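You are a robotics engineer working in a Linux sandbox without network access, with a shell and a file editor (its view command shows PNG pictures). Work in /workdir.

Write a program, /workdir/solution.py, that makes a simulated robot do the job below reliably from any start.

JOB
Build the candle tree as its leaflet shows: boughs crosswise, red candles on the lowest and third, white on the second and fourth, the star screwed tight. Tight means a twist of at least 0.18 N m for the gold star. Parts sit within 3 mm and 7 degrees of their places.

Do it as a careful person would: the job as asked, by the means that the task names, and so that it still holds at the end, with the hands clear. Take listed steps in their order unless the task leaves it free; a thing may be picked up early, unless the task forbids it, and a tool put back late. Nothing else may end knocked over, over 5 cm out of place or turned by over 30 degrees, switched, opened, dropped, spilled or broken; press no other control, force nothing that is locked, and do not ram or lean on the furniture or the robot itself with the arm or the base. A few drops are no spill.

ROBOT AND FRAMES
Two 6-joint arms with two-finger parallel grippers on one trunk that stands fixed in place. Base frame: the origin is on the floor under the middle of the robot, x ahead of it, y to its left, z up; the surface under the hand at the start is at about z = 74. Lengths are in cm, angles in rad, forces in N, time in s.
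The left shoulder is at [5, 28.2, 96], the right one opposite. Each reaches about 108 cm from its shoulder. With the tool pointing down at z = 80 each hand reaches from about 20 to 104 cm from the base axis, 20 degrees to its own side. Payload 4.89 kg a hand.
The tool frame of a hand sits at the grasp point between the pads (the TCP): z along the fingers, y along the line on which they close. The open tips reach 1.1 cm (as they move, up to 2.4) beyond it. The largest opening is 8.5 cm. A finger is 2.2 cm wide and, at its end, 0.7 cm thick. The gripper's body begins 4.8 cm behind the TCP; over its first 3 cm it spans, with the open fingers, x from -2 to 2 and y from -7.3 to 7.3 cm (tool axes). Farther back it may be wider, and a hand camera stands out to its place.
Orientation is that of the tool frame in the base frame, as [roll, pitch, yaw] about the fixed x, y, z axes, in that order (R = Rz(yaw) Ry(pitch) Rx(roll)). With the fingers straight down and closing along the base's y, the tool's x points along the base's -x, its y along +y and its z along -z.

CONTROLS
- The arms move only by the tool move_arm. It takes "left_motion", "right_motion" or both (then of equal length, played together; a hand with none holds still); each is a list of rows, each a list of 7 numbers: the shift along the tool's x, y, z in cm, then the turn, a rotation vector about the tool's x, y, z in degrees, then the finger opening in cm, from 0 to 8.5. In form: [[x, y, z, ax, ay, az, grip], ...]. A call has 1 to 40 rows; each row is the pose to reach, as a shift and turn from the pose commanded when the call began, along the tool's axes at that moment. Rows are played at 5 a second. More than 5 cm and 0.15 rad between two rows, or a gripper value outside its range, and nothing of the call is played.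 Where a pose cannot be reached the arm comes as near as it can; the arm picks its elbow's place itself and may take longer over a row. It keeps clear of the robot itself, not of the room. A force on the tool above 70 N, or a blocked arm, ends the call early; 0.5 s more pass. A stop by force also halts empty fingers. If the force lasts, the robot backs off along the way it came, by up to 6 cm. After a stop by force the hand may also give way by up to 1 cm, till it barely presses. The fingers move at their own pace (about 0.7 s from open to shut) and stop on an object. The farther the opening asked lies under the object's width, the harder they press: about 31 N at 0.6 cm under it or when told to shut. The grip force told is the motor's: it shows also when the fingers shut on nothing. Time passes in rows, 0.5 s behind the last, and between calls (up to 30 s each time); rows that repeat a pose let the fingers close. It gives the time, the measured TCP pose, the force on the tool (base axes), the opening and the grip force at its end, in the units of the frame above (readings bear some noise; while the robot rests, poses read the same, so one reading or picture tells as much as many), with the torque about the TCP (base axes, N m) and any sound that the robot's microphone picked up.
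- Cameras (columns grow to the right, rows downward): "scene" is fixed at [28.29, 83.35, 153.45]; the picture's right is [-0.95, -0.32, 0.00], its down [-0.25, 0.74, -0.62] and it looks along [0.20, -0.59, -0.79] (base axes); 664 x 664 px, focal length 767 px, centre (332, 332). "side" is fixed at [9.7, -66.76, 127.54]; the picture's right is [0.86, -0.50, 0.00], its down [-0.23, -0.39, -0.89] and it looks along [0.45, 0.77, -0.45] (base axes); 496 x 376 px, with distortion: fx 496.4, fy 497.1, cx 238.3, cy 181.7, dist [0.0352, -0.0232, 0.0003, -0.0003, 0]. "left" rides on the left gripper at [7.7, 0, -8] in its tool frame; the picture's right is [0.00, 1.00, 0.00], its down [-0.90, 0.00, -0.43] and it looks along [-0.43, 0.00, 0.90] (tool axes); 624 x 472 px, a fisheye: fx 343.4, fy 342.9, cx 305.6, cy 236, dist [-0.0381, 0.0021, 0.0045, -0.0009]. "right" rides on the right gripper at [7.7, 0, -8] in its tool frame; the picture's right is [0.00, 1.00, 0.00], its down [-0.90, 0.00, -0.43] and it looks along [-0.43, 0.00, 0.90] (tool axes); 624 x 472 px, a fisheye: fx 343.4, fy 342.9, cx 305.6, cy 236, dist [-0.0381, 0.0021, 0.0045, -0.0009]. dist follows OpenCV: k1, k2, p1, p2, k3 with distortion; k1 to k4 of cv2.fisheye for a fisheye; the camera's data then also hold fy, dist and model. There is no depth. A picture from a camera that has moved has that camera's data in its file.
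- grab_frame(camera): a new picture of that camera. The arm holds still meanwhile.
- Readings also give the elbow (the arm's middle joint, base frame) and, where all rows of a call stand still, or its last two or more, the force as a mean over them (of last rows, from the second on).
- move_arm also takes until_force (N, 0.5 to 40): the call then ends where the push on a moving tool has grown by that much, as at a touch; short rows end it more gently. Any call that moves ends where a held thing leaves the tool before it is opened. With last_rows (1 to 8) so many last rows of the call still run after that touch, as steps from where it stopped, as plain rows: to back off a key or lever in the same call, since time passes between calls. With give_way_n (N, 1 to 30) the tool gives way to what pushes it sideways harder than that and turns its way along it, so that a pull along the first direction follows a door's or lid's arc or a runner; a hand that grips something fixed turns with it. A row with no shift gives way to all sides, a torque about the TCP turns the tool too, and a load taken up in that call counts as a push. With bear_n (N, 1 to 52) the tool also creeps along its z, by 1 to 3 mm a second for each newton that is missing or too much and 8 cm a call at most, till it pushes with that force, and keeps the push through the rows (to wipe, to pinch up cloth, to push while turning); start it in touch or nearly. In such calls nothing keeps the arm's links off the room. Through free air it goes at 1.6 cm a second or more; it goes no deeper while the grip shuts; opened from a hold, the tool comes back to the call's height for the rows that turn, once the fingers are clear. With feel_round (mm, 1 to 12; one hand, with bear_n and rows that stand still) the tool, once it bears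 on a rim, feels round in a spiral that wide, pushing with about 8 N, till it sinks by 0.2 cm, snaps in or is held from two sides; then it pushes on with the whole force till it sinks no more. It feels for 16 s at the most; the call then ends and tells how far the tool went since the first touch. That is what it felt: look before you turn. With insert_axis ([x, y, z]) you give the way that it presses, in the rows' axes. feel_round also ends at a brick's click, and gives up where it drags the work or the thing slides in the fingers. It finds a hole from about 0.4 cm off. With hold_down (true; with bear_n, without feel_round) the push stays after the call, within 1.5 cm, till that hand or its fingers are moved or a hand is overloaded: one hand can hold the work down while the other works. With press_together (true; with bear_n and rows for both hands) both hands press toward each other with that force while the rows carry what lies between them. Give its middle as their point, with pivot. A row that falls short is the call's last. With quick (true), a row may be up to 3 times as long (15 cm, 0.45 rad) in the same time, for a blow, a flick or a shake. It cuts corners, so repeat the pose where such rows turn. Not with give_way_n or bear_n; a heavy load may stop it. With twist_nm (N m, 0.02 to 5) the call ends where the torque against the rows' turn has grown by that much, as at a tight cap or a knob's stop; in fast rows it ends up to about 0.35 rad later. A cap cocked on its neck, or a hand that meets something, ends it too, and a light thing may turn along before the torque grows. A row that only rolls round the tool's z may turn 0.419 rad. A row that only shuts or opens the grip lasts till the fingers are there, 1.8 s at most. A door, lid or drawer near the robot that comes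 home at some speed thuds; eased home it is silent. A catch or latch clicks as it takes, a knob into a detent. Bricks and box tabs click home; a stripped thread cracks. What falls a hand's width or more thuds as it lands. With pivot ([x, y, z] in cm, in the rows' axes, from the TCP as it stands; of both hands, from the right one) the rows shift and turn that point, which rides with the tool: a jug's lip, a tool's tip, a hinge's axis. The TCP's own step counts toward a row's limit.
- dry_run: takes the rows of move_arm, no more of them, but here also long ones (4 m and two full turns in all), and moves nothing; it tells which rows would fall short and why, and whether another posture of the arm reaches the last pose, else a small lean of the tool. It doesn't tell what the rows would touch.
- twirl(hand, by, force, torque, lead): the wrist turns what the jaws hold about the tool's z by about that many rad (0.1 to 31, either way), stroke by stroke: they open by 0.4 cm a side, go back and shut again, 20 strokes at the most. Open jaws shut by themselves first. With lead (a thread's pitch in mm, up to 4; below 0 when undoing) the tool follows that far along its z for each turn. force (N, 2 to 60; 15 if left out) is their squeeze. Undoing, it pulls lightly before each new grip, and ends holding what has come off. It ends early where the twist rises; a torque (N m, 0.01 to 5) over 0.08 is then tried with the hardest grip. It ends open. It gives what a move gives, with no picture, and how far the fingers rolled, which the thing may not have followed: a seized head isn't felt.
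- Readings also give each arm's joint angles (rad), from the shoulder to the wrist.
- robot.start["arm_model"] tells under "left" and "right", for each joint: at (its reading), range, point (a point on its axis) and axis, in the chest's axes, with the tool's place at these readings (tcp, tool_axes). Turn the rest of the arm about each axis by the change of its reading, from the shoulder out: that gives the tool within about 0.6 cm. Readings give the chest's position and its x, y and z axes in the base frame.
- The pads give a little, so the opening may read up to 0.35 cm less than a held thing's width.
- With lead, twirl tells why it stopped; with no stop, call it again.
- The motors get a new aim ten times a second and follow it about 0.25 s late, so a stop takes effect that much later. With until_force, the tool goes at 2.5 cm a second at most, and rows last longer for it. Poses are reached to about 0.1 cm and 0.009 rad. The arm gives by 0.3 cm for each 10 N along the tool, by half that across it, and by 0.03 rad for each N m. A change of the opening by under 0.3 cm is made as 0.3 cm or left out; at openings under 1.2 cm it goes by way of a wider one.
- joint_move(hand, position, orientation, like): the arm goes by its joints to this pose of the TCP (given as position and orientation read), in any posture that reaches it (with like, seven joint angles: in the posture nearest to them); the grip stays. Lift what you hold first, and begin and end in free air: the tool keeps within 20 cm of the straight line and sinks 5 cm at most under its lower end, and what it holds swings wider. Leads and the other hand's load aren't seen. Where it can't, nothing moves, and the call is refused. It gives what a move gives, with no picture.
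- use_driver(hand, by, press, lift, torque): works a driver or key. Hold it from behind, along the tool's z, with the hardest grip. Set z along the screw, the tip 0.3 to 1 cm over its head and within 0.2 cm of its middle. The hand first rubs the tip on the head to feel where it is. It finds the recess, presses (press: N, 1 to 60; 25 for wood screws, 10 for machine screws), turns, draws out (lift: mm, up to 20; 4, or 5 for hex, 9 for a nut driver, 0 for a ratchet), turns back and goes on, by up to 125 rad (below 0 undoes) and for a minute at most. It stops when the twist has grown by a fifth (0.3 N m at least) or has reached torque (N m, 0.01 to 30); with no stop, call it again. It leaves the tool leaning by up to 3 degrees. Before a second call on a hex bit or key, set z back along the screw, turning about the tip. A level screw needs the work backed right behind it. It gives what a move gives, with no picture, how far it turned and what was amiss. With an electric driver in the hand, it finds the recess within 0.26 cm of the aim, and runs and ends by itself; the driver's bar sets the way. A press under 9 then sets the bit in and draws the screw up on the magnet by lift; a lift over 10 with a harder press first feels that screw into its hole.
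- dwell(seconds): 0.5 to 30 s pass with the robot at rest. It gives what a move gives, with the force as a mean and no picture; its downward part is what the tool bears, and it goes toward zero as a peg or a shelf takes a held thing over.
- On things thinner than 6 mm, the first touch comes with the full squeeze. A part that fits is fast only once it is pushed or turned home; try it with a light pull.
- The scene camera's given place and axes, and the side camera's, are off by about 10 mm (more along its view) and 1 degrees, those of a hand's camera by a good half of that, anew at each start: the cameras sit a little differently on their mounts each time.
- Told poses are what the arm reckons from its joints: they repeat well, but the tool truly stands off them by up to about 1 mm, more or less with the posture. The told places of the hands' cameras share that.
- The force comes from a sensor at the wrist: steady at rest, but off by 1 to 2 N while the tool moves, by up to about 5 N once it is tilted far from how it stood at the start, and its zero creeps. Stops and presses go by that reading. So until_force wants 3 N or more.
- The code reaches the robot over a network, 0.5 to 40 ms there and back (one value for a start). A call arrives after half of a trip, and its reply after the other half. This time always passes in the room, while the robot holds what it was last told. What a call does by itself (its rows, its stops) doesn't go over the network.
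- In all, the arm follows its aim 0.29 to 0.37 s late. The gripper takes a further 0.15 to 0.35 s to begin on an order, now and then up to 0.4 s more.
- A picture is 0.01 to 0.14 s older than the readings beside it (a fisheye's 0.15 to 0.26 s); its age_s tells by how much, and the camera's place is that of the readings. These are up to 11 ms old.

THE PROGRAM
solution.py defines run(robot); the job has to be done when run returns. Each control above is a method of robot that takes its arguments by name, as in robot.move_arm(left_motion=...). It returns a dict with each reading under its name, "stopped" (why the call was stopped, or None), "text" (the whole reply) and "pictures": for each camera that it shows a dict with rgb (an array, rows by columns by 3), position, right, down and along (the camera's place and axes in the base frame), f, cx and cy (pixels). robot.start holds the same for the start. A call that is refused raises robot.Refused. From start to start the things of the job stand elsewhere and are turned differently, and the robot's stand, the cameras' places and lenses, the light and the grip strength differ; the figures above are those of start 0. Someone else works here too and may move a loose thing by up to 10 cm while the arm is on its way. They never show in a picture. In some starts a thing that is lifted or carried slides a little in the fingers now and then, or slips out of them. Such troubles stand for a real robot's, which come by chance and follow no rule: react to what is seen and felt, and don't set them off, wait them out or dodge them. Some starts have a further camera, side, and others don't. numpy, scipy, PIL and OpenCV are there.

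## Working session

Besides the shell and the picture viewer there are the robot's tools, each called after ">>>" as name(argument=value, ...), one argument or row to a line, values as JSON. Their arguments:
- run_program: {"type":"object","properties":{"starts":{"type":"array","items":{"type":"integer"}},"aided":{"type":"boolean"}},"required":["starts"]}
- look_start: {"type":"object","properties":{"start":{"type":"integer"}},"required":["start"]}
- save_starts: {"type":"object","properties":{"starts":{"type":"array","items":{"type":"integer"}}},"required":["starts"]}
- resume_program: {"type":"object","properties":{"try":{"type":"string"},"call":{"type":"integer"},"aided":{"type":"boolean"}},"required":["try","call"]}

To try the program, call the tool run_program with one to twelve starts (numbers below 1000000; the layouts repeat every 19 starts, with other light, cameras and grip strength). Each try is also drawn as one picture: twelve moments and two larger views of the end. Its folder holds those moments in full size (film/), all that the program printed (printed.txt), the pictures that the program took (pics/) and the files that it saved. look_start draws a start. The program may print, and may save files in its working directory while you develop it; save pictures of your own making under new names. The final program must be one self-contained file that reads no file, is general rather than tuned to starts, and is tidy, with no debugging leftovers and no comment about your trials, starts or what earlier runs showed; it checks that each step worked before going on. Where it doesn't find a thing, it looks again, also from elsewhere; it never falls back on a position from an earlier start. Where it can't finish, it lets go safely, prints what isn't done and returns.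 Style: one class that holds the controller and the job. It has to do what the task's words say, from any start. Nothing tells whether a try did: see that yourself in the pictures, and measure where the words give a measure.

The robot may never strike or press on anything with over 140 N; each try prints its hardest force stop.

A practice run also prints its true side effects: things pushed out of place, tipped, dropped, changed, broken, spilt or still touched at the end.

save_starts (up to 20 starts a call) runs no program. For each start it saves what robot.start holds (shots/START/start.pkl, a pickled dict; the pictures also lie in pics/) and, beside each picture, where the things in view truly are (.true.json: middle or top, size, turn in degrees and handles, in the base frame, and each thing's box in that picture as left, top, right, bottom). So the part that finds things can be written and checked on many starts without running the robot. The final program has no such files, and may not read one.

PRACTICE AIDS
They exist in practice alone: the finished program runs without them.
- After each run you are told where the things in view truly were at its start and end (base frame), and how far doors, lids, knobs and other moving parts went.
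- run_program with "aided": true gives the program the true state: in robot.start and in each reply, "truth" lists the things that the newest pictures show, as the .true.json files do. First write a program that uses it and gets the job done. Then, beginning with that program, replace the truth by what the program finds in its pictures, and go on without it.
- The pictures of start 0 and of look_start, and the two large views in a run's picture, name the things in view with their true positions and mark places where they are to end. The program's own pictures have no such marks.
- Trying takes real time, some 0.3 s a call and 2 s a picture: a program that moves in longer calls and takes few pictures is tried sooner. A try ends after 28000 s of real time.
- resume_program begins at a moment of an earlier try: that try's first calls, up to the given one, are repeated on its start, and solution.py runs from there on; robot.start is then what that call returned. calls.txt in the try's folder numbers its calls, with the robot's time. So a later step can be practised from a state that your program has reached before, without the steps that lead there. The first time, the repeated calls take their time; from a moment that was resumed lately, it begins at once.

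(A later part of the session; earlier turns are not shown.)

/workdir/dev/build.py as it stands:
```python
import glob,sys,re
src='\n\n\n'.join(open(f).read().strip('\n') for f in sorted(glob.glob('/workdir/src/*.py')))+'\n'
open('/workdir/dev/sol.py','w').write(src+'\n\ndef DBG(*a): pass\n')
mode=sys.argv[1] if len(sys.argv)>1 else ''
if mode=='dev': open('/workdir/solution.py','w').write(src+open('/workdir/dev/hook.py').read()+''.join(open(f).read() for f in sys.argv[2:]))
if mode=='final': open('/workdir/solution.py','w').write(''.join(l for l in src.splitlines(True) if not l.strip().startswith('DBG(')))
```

>>> run_program(
  starts=[2,6,10,15],
  aided=true,
)

```text
start 2: the program ran to its end; ended at 1035 s after 606 calls; force stops 0; side effects: none; picture: runs/052_start2/film.png
truly, at the start (base frame, cm): red tree stand middle [46.0, 18.0, 85.5], turned -168.0 degrees; longest green bough middle [45.4, 46.7, 74.6], turned 9.0 degrees; red candle middle [58.4, -5.8, 77.3], turned 82.0 degrees; red candle middle [62.2, -10.9, 77.3], turned 82.0 degrees; wooden bead middle [56.9, 1.2, 75.2], turned 28.0 degrees; long green bough middle [48.0, 54.8, 74.6], turned -2.0 degrees; white candle middle [57.1, -14.7, 77.3], turned 82.0 degrees; white candle middle [61.0, -19.8, 77.3], turned 82.0 degrees; wooden bead middle [45.8, 5.5, 75.2], turned 53.0 degrees; middle green bough middle [50.6, 39.0, 74.6], turned -3.0 degrees; red candle middle [56.5, -19.2, 77.3], turned 82.0 degrees; red candle middle [62.9, -6.4, 77.3], turned 82.0 degrees; wooden bead middle [51.0, -28.8, 75.2], turned -136.0 degrees; short green bough middle [46.2, 31.8, 74.6], turned 175.0 degrees; white candle middle [57.8, -10.2, 77.3], turned 82.0 degrees; white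 candle middle [61.6, -15.3, 77.3], turned 82.0 degrees
truly, at the end (base frame, cm): red tree stand middle [46.0, 18.0, 85.5], turned -168.0 degrees; longest green bough middle [46.0, 17.9, 77.8], turned -167.0 degrees; red candle middle [57.1, 20.4, 80.2], turned 61.0 degrees; red candle middle [62.2, -10.9, 77.3], turned 82.0 degrees; wooden bead middle [56.9, 1.2, 75.2], turned 28.0 degrees; long green bough middle [46.0, 18.0, 81.5], turned 102.0 degrees; white candle middle [57.1, -14.7, 77.3], turned 82.0 degrees; white candle middle [60.9, -19.8, 77.3], turned 82.0 degrees; wooden bead middle [38.0, -2.0, 75.2], turned 52.0 degrees; middle green bough middle [50.6, 39.0, 74.6], turned -3.0 degrees; red candle middle [34.9, 15.5, 80.2], turned 0.0 degrees; red candle middle [62.9, -6.4, 77.3], turned 82.0 degrees; wooden bead middle [51.0, -28.8, 75.2], turned -136.0 degrees; short green bough middle [65.0, 45.9, 74.6], turned -96.0 degrees; white candle middle [57.8, -10.2, 77.3], turned 82.0 degrees; white candle middle [61.6, -15.3, 77.3], turned 82.0 degrees
Trying again: x.
Trying again: x.
Trying again: x.
Trying again: x.
Trying again: x.
Trying again: x.
The job is not done: enough.
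Not on the tree: 18 cm bough, 14 cm bough, 10 cm bough, star, red candle, white candle, white candle, white candle, red candle, white candle, bead, bead, bead, bead

start 6: the program ran to its end; ended at 992 s after 596 calls; force stops 0; side effects: none; picture: runs/052_start6/film.png
truly, at the start (base frame, cm): red tree stand middle [42.1, 16.9, 85.5], turned 85.0 degrees; longest green bough middle [38.0, 48.8, 74.6], turned -3.0 degrees; red candle middle [47.8, 1.9, 77.3], turned 93.0 degrees; red candle middle [52.5, -2.4, 77.3], turned 93.0 degrees; wooden bead middle [32.1, 30.1, 75.2], turned 103.0 degrees; long green bough middle [35.2, 61.6, 74.6], turned 0.0 degrees; white candle middle [48.3, -7.1, 77.3], turned 93.0 degrees; white candle middle [53.0, -11.4, 77.3], turned 93.0 degrees; wooden bead middle [31.0, -3.9, 75.2], turned 135.0 degrees; middle green bough middle [46.1, 40.3, 74.6], turned 4.0 degrees; red candle middle [48.5, -11.6, 77.3], turned 93.0 degrees; red candle middle [52.3, 2.1, 77.3], turned 93.0 degrees; wooden bead middle [37.2, -16.5, 75.2], turned -39.0 degrees; short green bough middle [41.8, 55.7, 74.6], turned -10.0 degrees; white candle middle [48.0, -2.6, 77.3], turned 93.0 degrees; white candle middle [52.7, -6.9, 77.3], turned 93.0 degrees
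truly, at the end (base frame, cm): red tree stand middle [42.1, 16.9, 85.5], turned 85.0 degrees; longest green bough middle [42.1, 16.9, 77.8], turned -95.0 degrees; red candle middle [41.1, 5.5, 80.2], turned 90.0 degrees; red candle middle [52.5, -2.4, 77.3], turned 93.0 degrees; wooden bead middle [32.1, 30.1, 75.2], turned 103.0 degrees; long green bough middle [42.1, 16.9, 81.5], turned 175.0 degrees; white candle middle [48.2, -7.1, 77.3], turned 93.0 degrees; white candle middle [53.0, -11.3, 77.3], turned 93.0 degrees; wooden bead middle [31.0, -3.9, 75.2], turned 135.0 degrees; middle green bough middle [46.1, 40.3, 74.6], turned 4.0 degrees; red candle middle [48.5, -11.6, 77.3], turned 93.0 degrees; red candle middle [43.0, 28.2, 80.2], turned 130.0 degrees; wooden bead middle [37.2, -16.5, 75.2], turned -39.0 degrees; short green bough middle [41.8, 55.7, 74.6], turned -10.0 degrees; white candle middle [48.0, -2.6, 77.3], turned 93.0 degrees; white candle middle [52.7, -6.8, 77.3], turned 93.0 degrees
Trying again: x.
Trying again: x.
Trying again: x.
Trying again: x.
Trying again: x.
Trying again: x.
The job is not done: enough.
Not on the tree: 18 cm bough, 14 cm bough, 10 cm bough, star, white candle, red candle, white candle, red candle, white candle, white candle, bead, bead, bead, bead

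start 10: the program ran to its end; ended at 992 s after 565 calls; force stops 0; side effects: none; picture: runs/052_start10/film.png
truly, at the start (base frame, cm): red tree stand middle [38.8, 27.1, 85.5], turned 178.0 degrees; longest green bough middle [57.3, 54.7, 74.6], turned -4.0 degrees; red candle middle [51.6, 2.9, 77.3], turned 73.0 degrees; red candle middle [54.6, -2.7, 77.3], turned 73.0 degrees; wooden bead middle [49.8, 23.3, 75.2], turned -102.0 degrees; long green bough middle [42.6, 67.3, 74.6], turned 2.0 degrees; white candle middle [49.0, -5.7, 77.3], turned 73.0 degrees; white candle middle [52.0, -11.3, 77.3], turned 73.0 degrees; wooden bead middle [39.7, 15.1, 75.2], turned 147.0 degrees; middle green bough middle [38.8, 41.7, 74.6], turned 24.0 degrees; red candle middle [47.7, -10.0, 77.3], turned 73.0 degrees; red candle middle [55.9, 1.6, 77.3], turned 73.0 degrees; wooden bead middle [61.2, -17.7, 75.2], turned 5.0 degrees; short green bough middle [48.1, 62.2, 74.6], turned -1.0 degrees; white candle middle [50.3, -1.4, 77.3], turned 73.0 degrees; white candle middle [53.3, -7.0, 77.3], turned 73.0 degrees
truly, at the end (base frame, cm): red tree stand middle [38.8, 27.1, 85.5], turned 178.0 degrees; longest green bough middle [38.7, 27.1, 77.8], turned -2.0 degrees; red candle middle [50.1, 26.7, 80.2], turned 132.0 degrees; red candle middle [54.6, -2.7, 77.3], turned 73.0 degrees; wooden bead middle [56.0, 12.9, 75.2], turned -102.0 degrees; long green bough middle [38.8, 27.1, 81.5], turned -92.0 degrees; white candle middle [49.0, -5.7, 77.3], turned 73.0 degrees; white candle middle [52.0, -11.3, 77.3], turned 73.0 degrees; wooden bead middle [38.7, 27.0, 79.6], turned -158.0 degrees; middle green bough middle [44.0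, 52.0, 74.6], turned 24.0 degrees; red candle middle [47.7, -10.0, 77.3], turned 73.0 degrees; red candle middle [27.4, 27.5, 80.2], turned -63.0 degrees; wooden bead middle [61.2, -17.7, 75.2], turned 5.0 degrees; short green bough middle [48.1, 62.2, 74.6], turned -1.0 degrees; white candle middle [50.3, -1.4, 77.3], turned 73.0 degrees; white candle middle [53.3, -7.0, 77.3], turned 73.0 degrees
Trying again: x.
Trying again: x.
Trying again: x.
Trying again: x.
Trying again: x.
Trying again: x.
The job is not done: enough.
Not on the tree: 18 cm bough, 14 cm bough, 10 cm bough, star, red candle, white candle, white candle, white candle, red candle, white candle, bead, bead, bead, bead

start 15: the program ran to its end; ended at 933 s after 526 calls; force stops 0; side effects: none; picture: runs/052_start15/film.png
truly, at the start (base frame, cm): red tree stand middle [34.8, 34.9, 85.5], turned 155.0 degrees; longest green bough middle [41.8, 53.6, 74.6], turned -1.0 degrees; red candle middle [48.1, 12.1, 77.3], turned 54.0 degrees; red candle middle [49.2, 5.8, 77.3], turned 54.0 degrees; wooden bead middle [31.8, -12.3, 75.2], turned -121.0 degrees; long green bough middle [44.1, 67.2, 74.6], turned -4.0 degrees; white candle middle [42.9, 4.8, 77.3], turned 54.0 degrees; white candle middle [43.9, -1.5, 77.3], turned 54.0 degrees; wooden bead middle [44.2, -8.2, 75.2], turned -81.0 degrees; middle green bough middle [46.3, 47.0, 74.6], turned 0.0 degrees; red candle middle [40.3, 1.1, 77.3], turned 54.0 degrees; red candle middle [51.8, 9.5, 77.3], turned 54.0 degrees; wooden bead middle [39.3, -11.9, 75.2], turned 0.0 degrees; short green bough middle [41.9, 59.8, 74.6], turned -1.0 degrees; white candle middle [45.5, 8.5, 77.3], turned 54.0 degrees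; white candle middle [46.5, 2.2, 77.3], turned 54.0 degrees
truly, at the end (base frame, cm): red tree stand middle [34.8, 34.9, 85.5], turned 155.0 degrees; longest green bough middle [34.8, 34.9, 77.8], turned -25.0 degrees; red candle middle [48.1, 12.1, 77.3], turned 55.0 degrees; red candle middle [45.1, 30.1, 80.2], turned 107.0 degrees; wooden bead middle [31.8, -12.3, 75.2], turned -121.0 degrees; long green bough middle [34.7, 34.9, 81.5], turned -115.0 degrees; white candle middle [42.9, 4.8, 77.3], turned 55.0 degrees; white candle middle [43.9, -1.5, 77.3], turned 55.0 degrees; wooden bead middle [44.2, -8.2, 75.2], turned -81.0 degrees; middle green bough middle [56.0, 54.9, 74.6], turned 45.0 degrees; red candle middle [40.3, 1.1, 77.3], turned 55.0 degrees; red candle middle [24.4, 39.7, 80.2], turned 87.0 degrees; wooden bead middle [39.3, -11.9, 75.2], turned 0.0 degrees; short green bough middle [41.9, 59.8, 74.6], turned -1.0 degrees; white candle middle [45.5, 8.5, 77.3], turned 55.0 degrees; white candle middle [46.5, 2.2, 77.3], turned 55.0 degrees
Trying again: x.
Trying again: x.
Trying again: x.
Trying again: x.
Trying again: x.
Trying again: x.
The job is not done: enough.
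Not on the tree: 18 cm bough, 14 cm bough, 10 cm bough, star, red candle, white candle, white candle, white candle, red candle, white candle, bead, bead, bead, bead
```

```bash
cd /workdir && cp -r src src_bak_052 && python dev/build.py dev
```

```text
(no output)
```

>>> run_program(
  starts=[88,89,90,91,92,93,94,95,96,97],
)

```text
start 88: the program ran to its end; ended at 1455 s after 876 calls; force stops 0; side effects: none; picture: runs/053_start88/film.png
truly, at the start (base frame, cm): red tree stand middle [51.6, 13.7, 85.5], turned 58.0 degrees; longest green bough middle [57.3, 44.6, 74.6], turned 174.0 degrees; red candle middle [57.1, -12.8, 77.3], turned 93.0 degrees; red candle middle [61.8, -17.1, 77.3], turned 93.0 degrees; wooden bead middle [50.2, -12.8, 75.2], turned -9.0 degrees; long green bough middle [52.8, 51.5, 74.6], turned -4.0 degrees; white candle middle [57.6, -21.8, 77.3], turned 93.0 degrees; white candle middle [62.3, -26.1, 77.3], turned 93.0 degrees; wooden bead middle [62.2, 1.2, 75.2], turned -20.0 degrees; middle green bough middle [50.1, 32.9, 74.6], turned -38.0 degrees; red candle middle [57.8, -26.3, 77.3], turned 93.0 degrees; red candle middle [61.6, -12.6, 77.3], turned 93.0 degrees; wooden bead middle [49.6, 1.1, 75.2], turned 38.0 degrees; short green bough middle [64.8, 28.1, 74.6], turned -90.0 degrees; white candle middle [57.3, -17.3, 77.3], turned 93.0 degrees; white candle middle [62.1, -21.6, 77.3], turned 93.0 degrees
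truly, at the end (base frame, cm): red tree stand middle [51.6, 13.7, 85.5], turned 58.0 degrees; longest green bough middle [51.6, 13.6, 77.8], turned -122.0 degrees; red candle middle [55.7, 19.8, 87.6], turned 149.0 degrees; red candle middle [45.6, 4.0, 80.2], turned 106.0 degrees; wooden bead middle [51.5, 13.7, 90.7], turned 7.0 degrees; long green bough middle [51.6, 13.7, 81.5], turned 148.0 degrees; white candle middle [47.0, 16.5, 91.3], turned 125.0 degrees; white candle middle [43.6, 18.6, 83.9], turned 150.0 degrees; wooden bead middle [51.6, 13.7, 83.3], turned -53.0 degrees; middle green bough middle [51.6, 13.7, 85.2], turned -124.0 degrees; red candle middle [47.5, 7.6, 87.6], turned -164.0 degrees; red candle middle [57.5, 23.3, 80.2], turned 62.0 degrees; wooden bead middle [51.6, 13.7, 79.6], turned -110.0 degrees; short green bough middle [51.6, 13.7, 88.9], turned 148.0 degrees; white candle middle [56.2, 10.8, 91.3], turned 94.0 degrees; white candle middle [59.6, 8.7, 83.9], turned 110.0 degrees
Trying again: the 26 cm bough slipped out of the fingers.
Trying again: the 18 cm bough slipped out of the fingers.
The candle tree is built and its star is tight.

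start 89: the program ran to its end; ended at 1304 s after 745 calls; force stops 0; side effects: none; picture: runs/053_start89/film.png
truly, at the start (base frame, cm): red tree stand middle [56.6, 2.4, 85.5], turned -180.0 degrees; longest green bough middle [52.1, 40.1, 74.6], turned -2.0 degrees; red candle middle [50.6, -13.6, 77.3], turned 88.0 degrees; red candle middle [54.9, -18.2, 77.3], turned 88.0 degrees; wooden bead middle [46.5, -7.1, 75.2], turned -73.0 degrees; long green bough middle [47.7, 52.0, 74.6], turned 2.0 degrees; white candle middle [50.3, -22.6, 77.3], turned 88.0 degrees; white candle middle [54.7, -27.2, 77.3], turned 88.0 degrees; wooden bead middle [45.3, -1.1, 75.2], turned -158.0 degrees; middle green bough middle [43.8, 28.3, 74.6], turned -27.0 degrees; red candle middle [50.2, -27.1, 77.3], turned 88.0 degrees; red candle middle [55.1, -13.7, 77.3], turned 88.0 degrees; wooden bead middle [39.3, 4.2, 75.2], turned 44.0 degrees; short green bough middle [47.3, 46.7, 74.6], turned 1.0 degrees; white candle middle [50.4, -18.1, 77.3], turned 88.0 degrees; white candle middle [54.8, -22.7, 77.3], turned 88.0 degrees
truly, at the end (base frame, cm): red tree stand middle [56.6, 2.4, 85.5], turned -180.0 degrees; longest green bough middle [56.6, 2.4, 77.8], turned -89.0 degrees; red candle middle [56.8, -9.0, 80.2], turned 45.0 degrees; red candle middle [56.5, 9.9, 87.6], turned -1.0 degrees; wooden bead middle [56.6, 2.4, 83.3], turned -89.0 degrees; long green bough middle [56.6, 2.4, 81.5], turned -179.0 degrees; white candle middle [61.9, 2.5, 91.3], turned 117.0 degrees; white candle middle [47.2, 2.4, 83.9], turned -45.0 degrees; wooden bead middle [56.6, 2.4, 79.6], turned -143.0 degrees; middle green bough middle [56.6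, 2.4, 85.2], turned 90.0 degrees; red candle middle [56.6, -4.9, 87.6], turned 89.0 degrees; red candle middle [56.4, 13.8, 80.2], turned 45.0 degrees; wooden bead middle [56.5, 2.5, 87.0], turned 33.0 degrees; short green bough middle [56.6, 2.4, 88.9], turned 180.0 degrees; white candle middle [66.0, 2.5, 83.9], turned -2.0 degrees; white candle middle [51.2, 2.5, 91.3], turned 57.0 degrees
The candle tree is built and its star is tight.

start 90: the program ran to its end; ended at 1322 s after 801 calls; force stops 0; side effects: none; picture: runs/053_start90/film.png
truly, at the start (base frame, cm): red tree stand middle [54.7, 15.8, 85.5], turned -136.0 degrees; longest green bough middle [53.8, 48.5, 74.6], turned -170.0 degrees; red candle middle [62.1, 0.3, 77.3], turned 85.0 degrees; red candle middle [66.2, -4.6, 77.3], turned 85.0 degrees; wooden bead middle [41.4, 5.3, 75.2], turned 121.0 degrees; long green bough middle [50.8, 60.5, 74.6], turned 0.0 degrees; white candle middle [61.4, -8.7, 77.3], turned 85.0 degrees; white candle middle [65.5, -13.6, 77.3], turned 85.0 degrees; wooden bead middle [52.6, -3.1, 75.2], turned -50.0 degrees; middle green bough middle [50.8, 35.3, 74.6], turned 175.0 degrees; red candle middle [61.0, -13.2, 77.3], turned 85.0 degrees; red candle middle [66.6, -0.1, 77.3], turned 85.0 degrees; wooden bead middle [54.5, -12.1, 75.2], turned -177.0 degrees; short green bough middle [53.0, 55.3, 74.6], turned 0.0 degrees; white candle middle [61.7, -4.2, 77.3], turned 85.0 degrees; white candle middle [65.8, -9.1, 77.3], turned 85.0 degrees
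truly, at the end (base frame, cm): red tree stand middle [54.7, 15.8, 85.5], turned -136.0 degrees; longest green bough middle [54.7, 15.8, 77.8], turned -135.0 degrees; red candle middle [46.6, 7.8, 80.2], turned -2.0 degrees; red candle middle [59.9, 20.9, 87.6], turned 42.0 degrees; wooden bead middle [54.8, 15.8, 79.6], turned 135.0 degrees; long green bough middle [54.7, 15.8, 81.5], turned 134.0 degrees; white candle middle [58.5, 11.9, 91.3], turned 68.0 degrees; white candle middle [61.3, 9.1, 83.9], turned 89.0 degrees; wooden bead middle [54.7, 15.7, 83.3], turned -108.0 degrees; middle green bough middle [54.7, 15.8, 85.2], turned -135.0 degrees; red candle middle [49.4, 10.6, 87.6], turned 42.0 degrees; red candle middle [62.8, 23.8, 80.2], turned -2.0 degrees; wooden bead middle [54.7, 15.8, 87.0], turned -90.0 degrees; short green bough middle [54.7, 15.8, 88.9], turned 134.0 degrees; white candle middle [48.2, 22.5, 83.9], turned 126.0 degrees; white candle middle [50.9, 19.7, 91.3], turned 36.0 degrees
Trying again: the bead is not where it was.
The candle tree is built and its star is tight.

start 91: the program ran to its end; ended at 1302 s after 751 calls; force stops 0; side effects: none; picture: runs/053_start91/film.png
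truly, at the start (base frame, cm): red tree stand middle [34.8, 34.9, 85.5], turned 155.0 degrees; longest green bough middle [41.9, 53.6, 74.6], turned -1.0 degrees; red candle middle [48.1, 12.1, 77.3], turned 54.0 degrees; red candle middle [49.2, 5.8, 77.3], turned 54.0 degrees; wooden bead middle [31.8, -12.3, 75.2], turned -121.0 degrees; long green bough middle [44.1, 67.1, 74.6], turned -4.0 degrees; white candle middle [42.9, 4.8, 77.3], turned 54.0 degrees; white candle middle [43.9, -1.5, 77.3], turned 54.0 degrees; wooden bead middle [44.2, -8.2, 75.2], turned -81.0 degrees; middle green bough middle [46.4, 47.0, 74.6], turned 0.0 degrees; red candle middle [40.3, 1.1, 77.3], turned 54.0 degrees; red candle middle [51.8, 9.5, 77.3], turned 54.0 degrees; wooden bead middle [39.3, -11.9, 75.2], turned 0.0 degrees; short green bough middle [41.9, 59.8, 74.6], turned -1.0 degrees; white candle middle [45.5, 8.4, 77.3], turned 54.0 degrees; white candle middle [46.5, 2.2, 77.3], turned 54.0 degrees
truly, at the end (base frame, cm): red tree stand middle [34.8, 34.9, 85.5], turned 155.0 degrees; longest green bough middle [34.8, 34.9, 77.8], turned -26.0 degrees; red candle middle [41.5, 31.6, 87.6], turned 71.0 degrees; red candle middle [45.1, 29.9, 80.2], turned 106.0 degrees; wooden bead middle [34.8, 34.8, 87.0], turned 48.0 degrees; long green bough middle [34.8, 34.9, 81.5], turned 64.0 degrees; white candle middle [30.7, 26.4, 83.9], turned 72.0 degrees; white candle middle [32.5, 29.9, 91.3], turned 87.0 degrees; wooden bead middle [34.8, 34.8, 94.4], turned -63.0 degrees; middle green bough middle [34.8, 34.9, 85.2], turned -27.0 degrees; red candle middle [28.1, 38.2, 87.6], turned -48.0 degrees; red candle middle [24.6, 39.9, 80.2], turned 72.0 degrees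; wooden bead middle [34.7, 34.9, 90.7], turned 140.0 degrees; short green bough middle [34.8, 34.8, 88.9], turned 64.0 degrees; white candle middle [38.8, 43.3, 83.9], turned 60.0 degrees; white candle middle [37.1, 39.7, 91.3], turned 75.0 degrees
The candle tree is built and its star is tight.

start 92: the program ran to its end; ended at 1425 s after 829 calls; force stops 0; side effects: none; picture: runs/053_start92/film.png
truly, at the start (base frame, cm): red tree stand middle [53.6, 10.6, 85.5], turned -2.0 degrees; longest green bough middle [56.2, 38.3, 74.6], turned -4.0 degrees; red candle middle [50.2, -19.2, 77.3], turned 119.0 degrees; red candle middle [56.3, -20.9, 77.3], turned 119.0 degrees; wooden bead middle [43.6, -32.8, 75.2], turned 160.0 degrees; long green bough middle [42.6, 45.6, 74.6], turned 4.0 degrees; white candle middle [54.6, -27.1, 77.3], turned 119.0 degrees; white candle middle [60.7, -28.8, 77.3], turned 119.0 degrees; wooden bead middle [75.5, -21.2, 75.2], turned 131.0 degrees; middle green bough middle [64.3, 22.1, 74.6], turned -92.0 degrees; red candle middle [56.8, -31.0, 77.3], turned 119.0 degrees; red candle middle [54.2, -17.0, 77.3], turned 119.0 degrees; wooden bead middle [52.3, -0.9, 75.2], turned -41.0 degrees; short green bough middle [42.0, 11.7, 74.6], turned -88.0 degrees; white candle middle [52.4, -23.1, 77.3], turned 119.0 degrees; white candle middle [58.5, -24.9, 77.3], turned 119.0 degrees
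truly, at the end (base frame, cm): red tree stand middle [53.6, 10.6, 85.5], turned -2.0 degrees; longest green bough middle [53.6, 10.6, 77.8], turned -92.0 degrees; red candle middle [53.9, 18.0, 87.6], turned 177.0 degrees; red candle middle [53.2, -0.7, 80.2], turned 134.0 degrees; wooden bead middle [53.6, 10.6, 90.7], turned -51.0 degrees; long green bough middle [53.6, 10.6, 81.5], turned 178.0 degrees; white candle middle [48.1, 10.8, 91.3], turned -151.0 degrees; white candle middle [44.1, 10.9, 83.9], turned -137.0 degrees; wooden bead middle [53.6, 10.6, 94.4], turned -140.0 degrees; middle green bough middle [53.6, 10.6, 85.2], turned 88.0 degrees; red candle middle [54.0, 22.0, 80.2], turned 133.0 degrees; red candle middle [53.3, 3.2, 87.6], turned 166.0 degrees; wooden bead middle [53.6, 10.7, 87.0], turned 61.0 degrees; short green bough middle [53.5, 10.6, 88.9], turned -3.0 degrees; white candle middle [58.9, 10.3, 91.3], turned 148.0 degrees; white candle middle [62.9, 10.3, 83.9], turned -152.0 degrees
Trying again: the bead is not where it was.
The candle tree is built and its star is tight.

start 93: the program ran to its end; ended at 1342 s after 763 calls; force stops 0; side effects: none; picture: runs/053_start93/film.png
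truly, at the start (base frame, cm): red tree stand middle [56.8, 7.2, 85.5], turned -75.0 degrees; longest green bough middle [50.2, 34.9, 74.6], turned -15.0 degrees; red candle middle [55.2, -6.5, 77.3], turned 102.0 degrees; red candle middle [60.6, -9.9, 77.3], turned 102.0 degrees; wooden bead middle [43.3, 5.8, 75.2], turned -18.0 degrees; long green bough middle [47.5, 52.7, 74.6], turned 175.0 degrees; white candle middle [57.1, -15.3, 77.3], turned 102.0 degrees; white candle middle [62.5, -18.7, 77.3], turned 102.0 degrees; wooden bead middle [39.3, -8.8, 75.2], turned 22.0 degrees; middle green bough middle [53.7, 21.6, 74.6], turned -14.0 degrees; red candle middle [58.1, -19.7, 77.3], turned 102.0 degrees; red candle middle [59.6, -5.5, 77.3], turned 102.0 degrees; wooden bead middle [67.8, -29.5, 75.2], turned -152.0 degrees; short green bough middle [39.9, 44.3, 74.6], turned -174.0 degrees; white candle middle [56.2, -10.9, 77.3], turned 102.0 degrees; white candle middle [61.5, -14.3, 77.3], turned 102.0 degrees
truly, at the end (base frame, cm): red tree stand middle [54.5, 8.2, 85.5], turned -74.0 degrees; longest green bough middle [54.5, 8.2, 77.8], turned -164.0 degrees; red candle middle [43.6, 5.0, 80.2], turned 61.0 degrees; red candle middle [47.4, 6.2, 87.6], turned 115.0 degrees; wooden bead middle [54.5, 8.2, 90.7], turned 88.0 degrees; long green bough middle [54.5, 8.2, 81.5], turned -74.0 degrees; white candle middle [53.0, 13.4, 91.3], turned 60.0 degrees; white candle middle [57.2, -0.8, 83.9], turned 105.0 degrees; wooden bead middle [54.5, 8.1, 94.4], turned -52.0 degrees; middle green bough middle [54.5, 8.2, 85.2], turned 16.0 degrees; red candle middle [61.7, 10.2, 87.6], turned 105.0 degrees; red candle middle [65.4, 11.4, 80.2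], turned 116.0 degrees; wooden bead middle [54.5, 8.1, 83.3], turned -136.0 degrees; short green bough middle [54.5, 8.2, 88.9], turned -74.0 degrees; white candle middle [51.9, 17.3, 83.9], turned 106.0 degrees; white candle middle [56.0, 3.0, 91.3], turned -150.0 degrees
The candle tree is built and its star is tight.

start 94: the program ran to its end; ended at 1488 s after 862 calls; force stops 0; side effects: none; picture: runs/053_start94/film.png
truly, at the start (base frame, cm): red tree stand middle [52.8, 8.9, 85.5], turned 2.0 degrees; longest green bough middle [62.3, 30.9, 74.6], turned 88.0 degrees; red candle middle [57.7, -8.6, 77.3], turned 96.0 degrees; red candle middle [62.6, -12.6, 77.3], turned 96.0 degrees; wooden bead middle [53.7, -28.6, 75.2], turned -106.0 degrees; long green bough middle [42.3, 51.9, 74.6], turned -3.0 degrees; white candle middle [58.6, -17.5, 77.3], turned 96.0 degrees; white candle middle [63.6, -21.5, 77.3], turned 96.0 degrees; wooden bead middle [43.6, -20.3, 75.2], turned 138.0 degrees; middle green bough middle [36.9, 2.4, 74.6], turned -75.0 degrees; red candle middle [59.1, -22.0, 77.3], turned 96.0 degrees; red candle middle [62.2, -8.1, 77.3], turned 96.0 degrees; wooden bead middle [50.9, -4.5, 75.2], turned 2.0 degrees; short green bough middle [46.1, 39.6, 74.6], turned 9.0 degrees; white candle middle [58.2, -13.1, 77.3], turned 96.0 degrees; white candle middle [63.1, -17.1, 77.3], turned 96.0 degrees
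truly, at the end (base frame, cm): red tree stand middle [52.8, 9.0, 85.5], turned 1.0 degrees; longest green bough middle [52.7, 8.9, 77.8], turned 90.0 degrees; red candle middle [52.7, 20.3, 80.2], turned 138.0 degrees; red candle middle [52.7, 1.5, 87.6], turned 51.0 degrees; wooden bead middle [52.7, 8.9, 94.4], turned -105.0 degrees; long green bough middle [52.7, 9.0, 81.5], turned -180.0 degrees; white candle middle [62.2, 9.0, 83.9], turned 7.0 degrees; white candle middle [43.3, 8.9, 83.9], turned 50.0 degrees; wooden bead middle [52.7, 8.9, 87.0], turned -2.0 degrees; middle green bough middle [52.8, 8.9, 85.2], turned 90.0 degrees; red candle middle [52.8, 16.3, 87.6], turned 34.0 degrees; red candle middle [52.8, -2.5, 80.2], turned 138.0 degrees; wooden bead middle [52.7, 9.0, 79.6], turned 16.0 degrees; short green bough middle [52.8, 9.0, 88.9], turned 180.0 degrees; white candle middle [58.1, 8.9, 91.3], turned 67.0 degrees; white candle middle [47.3, 9.0, 91.3], turned 96.0 degrees
Trying again: the 22 cm bough slipped out of the fingers.
Trying again: the 14 cm bough slipped out of the fingers.
The candle tree is built and its star is tight.

start 95: the program ran to its end; ended at 1294 s after 783 calls; force stops 0; side effects: none; picture: runs/053_start95/film.png
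truly, at the start (base frame, cm): red tree stand middle [50.3, 9.1, 85.5], turned 103.0 degrees; longest green bough middle [54.9, 44.5, 74.6], turned 3.0 degrees; red candle middle [64.8, -1.9, 77.3], turned 87.0 degrees; red candle middle [69.0, -6.6, 77.3], turned 87.0 degrees; wooden bead middle [56.3, 23.1, 75.2], turned 64.0 degrees; long green bough middle [50.7, 56.7, 74.6], turned -4.0 degrees; white candle middle [64.3, -10.9, 77.3], turned 87.0 degrees; white candle middle [68.5, -15.6, 77.3], turned 87.0 degrees; wooden bead middle [38.4, -16.8, 75.2], turned 76.0 degrees; middle green bough middle [62.6, 32.1, 74.6], turned -9.0 degrees; red candle middle [64.0, -15.4, 77.3], turned 87.0 degrees; red candle middle [69.3, -2.1, 77.3], turned 87.0 degrees; wooden bead middle [79.0, -14.2, 75.2], turned -139.0 degrees; short green bough middle [64.3, 50.5, 74.6], turned 0.0 degrees; white candle middle [64.5, -6.4, 77.3], turned 87.0 degrees; white candle middle [68.8, -11.1, 77.3], turned 87.0 degrees
truly, at the end (base frame, cm): red tree stand middle [50.3, 9.1, 85.5], turned 103.0 degrees; longest green bough middle [50.3, 9.2, 77.8], turned -76.0 degrees; red candle middle [47.6, 20.2, 80.2], turned 57.0 degrees; red candle middle [52.1, 2.0, 87.6], turned 53.0 degrees; wooden bead middle [50.3, 9.2, 79.6], turned 154.0 degrees; long green bough middle [50.3, 9.2, 81.5], turned -167.0 degrees; white candle middle [55.6, 10.4, 91.3], turned 67.0 degrees; white candle middle [59.5, 11.3, 83.9], turned 95.0 degrees; wooden bead middle [50.3, 9.1, 87.0], turned 121.0 degrees; middle green bough middle [50.3, 9.1, 85.2], turned -76.0 degrees; red candle middle [53.0, -1.9, 80.2], turned 57.0 degrees; red candle middle [48.6, 16.3, 87.6], turned 13.0 degrees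; wooden bead middle [50.3, 9.1, 90.7], turned -153.0 degrees; short green bough middle [50.3, 9.1, 88.9], turned 13.0 degrees; white candle middle [41.2, 7.0, 83.9], turned -32.0 degrees; white candle middle [45.1, 7.9, 91.3], turned 68.0 degrees
Trying again: the 18 cm bough slipped out of the fingers.
The candle tree is built and its star is tight.

start 96: the program ran to its end; ended at 1432 s after 842 calls; force stops 0; side effects: none; picture: runs/053_start96/film.png
truly, at the start (base frame, cm): red tree stand middle [45.4, 18.3, 85.5], turned 96.0 degrees; longest green bough middle [47.0, 49.3, 74.6], turned 5.0 degrees; red candle middle [58.2, 0.8, 77.3], turned 90.0 degrees; red candle middle [62.7, -3.7, 77.3], turned 90.0 degrees; wooden bead middle [52.0, -13.5, 75.2], turned 12.0 degrees; long green bough middle [44.2, 62.2, 74.6], turned 168.0 degrees; white candle middle [58.2, -8.2, 77.3], turned 90.0 degrees; white candle middle [62.7, -12.7, 77.3], turned 90.0 degrees; wooden bead middle [43.7, -0.4, 75.2], turned -51.0 degrees; middle green bough middle [61.2, 27.5, 74.6], turned -68.0 degrees; red candle middle [58.2, -12.7, 77.3], turned 90.0 degrees; red candle middle [62.7, 0.8, 77.3], turned 90.0 degrees; wooden bead middle [43.1, 5.6, 75.2], turned -6.0 degrees; short green bough middle [50.1, 55.3, 74.6], turned 0.0 degrees; white candle middle [58.2, -3.7, 77.3], turned 90.0 degrees; white candle middle [62.7, -8.2, 77.3], turned 90.0 degrees
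truly, at the end (base frame, cm): red tree stand middle [45.4, 18.3, 85.5], turned 96.0 degrees; longest green bough middle [45.4, 18.4, 77.8], turned 96.0 degrees; red candle middle [44.1, 29.7, 80.2], turned 51.0 degrees; red candle middle [46.1, 11.0, 87.6], turned 6.0 degrees; wooden bead middle [45.4, 18.4, 87.0], turned -4.0 degrees; long green bough middle [45.4, 18.3, 81.5], turned 6.0 degrees; white candle middle [50.8, 18.8, 91.3], turned 50.0 degrees; white candle middle [36.1, 17.3, 83.9], turned 5.0 degrees; wooden bead middle [45.4, 18.4, 83.3], turned -74.0 degrees; middle green bough middle [45.4, 18.3, 85.2], turned -84.0 degrees; red candle middle [46.6, 7.0, 80.2], turned 51.0 degrees; red candle middle [44.7, 25.7, 87.6], turned 6.0 degrees; wooden bead middle [45.5, 18.3, 90.7], turned 31.0 degrees; short green bough middle [45.4, 18.3, 88.9], turned -175.0 degrees; white candle middle [54.8, 19.3, 83.9], turned 51.0 degrees; white candle middle [40.0, 17.8, 91.3], turned 68.0 degrees
Trying again: the 18 cm bough slipped out of the fingers.
Trying again: the star slipped out of the fingers.
The candle tree is built and its star is tight.

start 97: the program ran to its end; ended at 1396 s after 872 calls; force stops 0; side effects: none; picture: runs/053_start97/film.png
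truly, at the start (base frame, cm): red tree stand middle [46.0, 18.0, 85.5], turned -168.0 degrees; longest green bough middle [45.4, 46.8, 74.6], turned 9.0 degrees; red candle middle [58.4, -5.8, 77.3], turned 82.0 degrees; red candle middle [62.2, -10.9, 77.3], turned 82.0 degrees; wooden bead middle [56.9, 1.2, 75.2], turned 28.0 degrees; long green bough middle [47.9, 54.8, 74.6], turned -2.0 degrees; white candle middle [57.1, -14.7, 77.3], turned 82.0 degrees; white candle middle [61.0, -19.8, 77.3], turned 82.0 degrees; wooden bead middle [45.8, 5.5, 75.2], turned 53.0 degrees; middle green bough middle [50.6, 39.0, 74.6], turned -3.0 degrees; red candle middle [56.5, -19.1, 77.3], turned 82.0 degrees; red candle middle [62.9, -6.4, 77.3], turned 82.0 degrees; wooden bead middle [51.0, -28.8, 75.2], turned -136.0 degrees; short green bough middle [46.1, 31.8, 74.6], turned 175.0 degrees; white candle middle [57.8, -10.2, 77.3], turned 82.0 degrees; white candle middle [61.6, -15.3, 77.3], turned 82.0 degrees
truly, at the end (base frame, cm): red tree stand middle [45.9, 17.9, 85.5], turned -169.0 degrees; longest green bough middle [46.0, 17.9, 77.8], turned -169.0 degrees; red candle middle [57.2, 20.2, 80.2], turned 0.0 degrees; red candle middle [53.3, 19.3, 87.6], turned 44.0 degrees; wooden bead middle [46.0, 18.0, 87.0], turned 167.0 degrees; long green bough middle [46.0, 17.9, 81.5], turned -79.0 degrees; white candle middle [45.0, 23.3, 91.3], turned -39.0 degrees; white candle middle [47.7, 8.7, 83.9], turned 5.0 degrees; wooden bead middle [46.0, 17.9, 79.6], turned 47.0 degrees; middle green bough middle [45.9, 18.0, 85.2], turned 11.0 degrees; red candle middle [34.9, 15.7, 80.2], turned -30.0 degrees; red candle middle [38.6, 16.6, 87.6], turned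 7.0 degrees; wooden bead middle [45.9, 18.0, 94.4], turned 100.0 degrees; short green bough middle [46.0, 18.0, 88.9], turned -80.0 degrees; white candle middle [46.9, 12.7, 91.3], turned 27.0 degrees; white candle middle [44.3, 27.2, 83.9], turned 106.0 degrees
Trying again: the 10 cm bough does not go down the post.
Trying again: the stand is not where it was.
The candle tree is built and its star is tight.
```

```bash
cd /workdir && python dev/rep.py 053 | grep -A1 "^==" | grep -v "^--" | sed 's/loc\.[a-z]*=[0-9.]* //g' | cut -c1-150; grep -v "^    " runs/053_start97/log.txt | sed 's/  */ /g; s/array//g; s/ true None//; s/ None//g' | grep -v "^costs\|^closed" | awk '/^plan 10 cm/{p=1} /^star down/{exit} p' | cut -c1-140 | head -48
```

```text
== 053_start88 19  t 1275 cpu 100 twist 11 [0.21, 0.17, 0.26]
   tree=0.74 newest=0.55 held=0.0 push=0.8 sits=0.0 bough=0.72 pass=0.75 loc.star=0.55
== 053_start89 19  t 1120 cpu 80 twist 10 [-0.11, 0.24, 0.26]
   tree=0.74 newest=0.63 held=0.0 push=2.7 sits=0.0 bough=0.89 pass=0.65
== 053_start90 19  t 1142 cpu 88 twist 11 [0.21, 0.22, 0.26]
   tree=0.73 newest=0.09 held=0.0 push=1.6 sits=0.0 bough=0.86 pass=0.71
== 053_start91 19  t 1117 cpu 73 twist 12 [0.23, 0.24, 0.26]
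   tree=0.75 newest=0.66 held=0.73 push=3.4 sits=0.72 bough=0.73 pass=0.83
== 053_start92 19  t 1227 cpu 88 twist 12 [0.24, 0.24, 0.29]
   tree=0.67 newest=0.15 held=0.0 push=1.6 sits=0.0 bough=0.6 pass=0.83
== 053_start93 19  t 1172 cpu 87 twist 9 [-0.03, -0.02, 0.26]
   tree=0.72 newest=0.71 held=0.74 push=3.1 sits=0.79 bough=0.84 pass=0.72
== 053_start94 19  t 1314 cpu 101 twist 9 [-0.05, -0.09, 0.26]
   tree=0.68 newest=0.66 held=0.0 push=1.2 sits=0.0 bough=0.9 pass=0.68
== 053_start95 19  t 1101 cpu 87 twist 12 [0.18, 0.23, 0.26]
   tree=0.75 newest=0.58 held=0.0 push=2.6 sits=0.0 bough=0.9 pass=0.54
== 053_start96 19  t 1254 cpu 94 twist 10 [-0.11, 0.24, 0.26]
   tree=0.69 newest=0.71 held=0.0 push=2.6 sits=0.0 bough=0.86 pass=0.71
== 053_start97 19  t 1205 cpu 88 twist 13 [0.22, 0.24, 0.26]
   tree=0.38 newest=0.59 held=0.0 push=4.7 sits=0.0 bough=0.89 pass=0.76
plan 10 cm bough 16 ('left', 0.37, [([ 60.78, 29.13, 2.58, 0. , -0. , -152.99]), ([46.04, 18.04, 20.58, -0. , 0. , 11.98])])
locate 10 cm bough 0.97 0.96 0.97
locate 10 cm bough 0.92 0.93 0.87
held [-0.33 0.06 0.39 0.01 -7.02 -0.13] 0.78
 tree [ 0.04 -0.02] 0.85
thread False 21.93 [-4.4 -1.1 4.3] [0. 0.] -0.02
thread True 21.14 [-4.3 -1.9 3. ] [-0.08 -0.02] -0.04
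thread True 21.12 [-4.1 -1.5 2.1] [-0.15 -0.05] -0.03
thread False 20.96 [-4.5 -2. 5.6] [-0.23 -0.08] 0.00
thread False 20.95 [-4.7 -0.8 2.7] [-0.3 -0.11] -0.03
thread False 21.00 [ 0.7 -0.8 2.8] [-0.38 -0.13] -0.09
thread False 21.36 [1.6 1.7 2.2] [-0.38 -0.13] 0.07
seated False 4.01 [0.7 0.7 0.2]
PRINT Trying again: the 10 cm bough does not go down the post.
 tree [-0.02 -0.09] 0.38
stock [] cpu 79
PRINT Trying again: the stand is not where it was.
 tree [ 0. -0.03] 0.93
 tree [0.03 0.03] 0.92
post [46.06 17.97] 11.32
plan 10 cm bough 20 ('left', -0.35, [([ 57.04, 35.38, 2.82, -9.74, -28.93, -36.35]), ([ 43.51, 17.46, 20.82, 2.96, -29.9 , 11.06])])
locate 10 cm bough 0.95 0.98 0.95
locate 10 cm bough 0.88 0.85 0.87
held [ 0.08 0.08 -0.02 0.08 0.15 -0.35] 0.92
 tree [-0. 0.02] 0.83
thread True 21.02 [ 0.3 -1. -0.4] [0. 0.] -0.06
thread True 20.37 [ 0.5 0. -0.7] [0. 0.] -0.11
thread True 19.11 [ 0.9 -1.1 0. ] [0. 0.] -0.05
thread True 18.63 [ 0.5 0.1 -0.5] [ 0.03 -0.03] -0.11
seated True -0.06 [ 0.4 -0.8 0.1]
sits 10 cm bough [-0.02 -0.04 -0.03 -0.11 0.24 -0.29] 0.98 0.97
ADDED 10 cm bough stand t 1094 cpu 85
plan bead 72 ('right', 0.67, [([ 51.07, -28.59, 2.85, 0. , -0. , 73.75]), ([ 46.05, 18. , 22.05, 0. , 0. , -78.68])])
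locate bead 0.75 1.00 0.75
locate bead 0.76 1.00 0.79
held [-0.01 0.08 -0.08 -0.02 -0.17 -0. ] 0.95
 tree [-0.03 -0.02] 0.88
thread True 20.98 [-0.1 -0.3 0. ] [0. 0.] 0.02
thread True 20.34 [-0.4 -0.1 -0.4] [0. 0.] 0.01
thread True 19.76 [ 0.1 -0.4 0.2] [0. 0.] 0.01
seated True -0.10 [ 0.2 -0.4 0.4]
sits bead [-0.04 0.04 -0.01 -0.24 -1.37 0.06] 0.93 0.96
ADDED bead stand t 1136 cpu 87
plan star 0
locate star 0.63 0.93 0.63
locate star 0.75 0.86 0.86
held [-0.01 -0.04 -0.08 0.06 4.62 -0. ] 0.81
pass [-0.11 0.06 0.02 -0.01 -2.89 -0.39] 0.76
```

```bash
cd /workdir && ls && grep -n "0.3, 0, 0" -B12 -A25 src/5_plan.py
```

```text
dev
pics
runs
shots
solution.py
src
src_bak_027
src_bak_043
src_bak_047
src_bak_052
src_v1
start0
119-    spins = [turn(z=yaw) for yaw in range(0, 360, {"bead": 15, "candle": 15, "stand": 90}.get(part.kind, 180))]
120-    return spins + [shift(z=BEAD_HEIGHT) @ turn(x=180) @ spin for spin in spins if part.kind == "bead"]
121-
122-
123-def bough_holds(bough, purpose):
124-    """Costs and poses of a tool that takes a bough by its sides, as deep as the table allows."""
125-    def tool(back, tilt, roll=0, yaw=0):
126-        height = 2.33 * np.cos(np.radians(tilt)) + 1.1 * np.sin(np.radians(abs(tilt))) + abs(roll) / 50
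127-        return shift(-back, 0, 0.6) @ turn(x=roll) @ shift(z=height - 0.35) @ pointing(yaw, -tilt)
128-
129-    if purpose == "pass":
130-        return [(0, tool(0.5 if lying(bough) else 4, -45, yaw=180))]
131:    holds, rolls = [(0.3, 0, 0), (0.1, 2.6, 30), (0.4, 1.5, 36), (1.0, 4.4, 21), (2.5, 6.2, 10)], (0,)
132-    if purpose == "shift":
133-        holds = [(abs(back) / 5 + abs(tilt) / 100, back, tilt)
134-                 for back in (0, -3.5, 3.5, -7, 7) for tilt in (0, -25, 25)]
135-        rolls = (0, -10, 10)
136-    return [(cost + abs(roll) / 10, tool(back, tilt, roll))
137-            for cost, back, tilt in holds for roll in rolls if abs(back) < bough.length / 2]
138-
139-
140-def grasps(part, purpose):
141-    """Ways to hold a part, to "mount" it, to "pass" it to the other hand or only to "shift" it on the table.
142-
143-    Boughs and beads are held aslant, so that the hand can follow them down beside the post."""
144-    def from_the_side(z, slope, depth):
145-        return [(abs(tilt) / 50, shift(z=z) @ turn(y=slope + tilt) @ turn(z=flip) @ shift(z=-depth - abs(tilt) / 90))
146-                for flip in (0, 180) for tilt in tilts]
147-
148-    tilts = (0, -25, 25) if purpose == "shift" else (0,)
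149-    if part.kind == "bough":
150-        side_up = OVERTURNED if purpose != "mount" and lying(part) else shift()
151-        width, ways = 3.0, [(cost, side_up @ tool) for cost, tool in bough_holds(part, purpose)]
152-    elif part.kind == "bead":
153-        width, ways = 3.0, [(tilt / 200, shift(z=1.35) @ pointing(0, -tilt) @ shift(z=-depth))
154-                            for tilt, depth in ((0, 1.5), (20, 1.7), (38, 1.88))]
155-        ways += from_the_side(1.25, 90, 1.4) * (purpose == "shift")
156-    elif part.kind == "stand":
```

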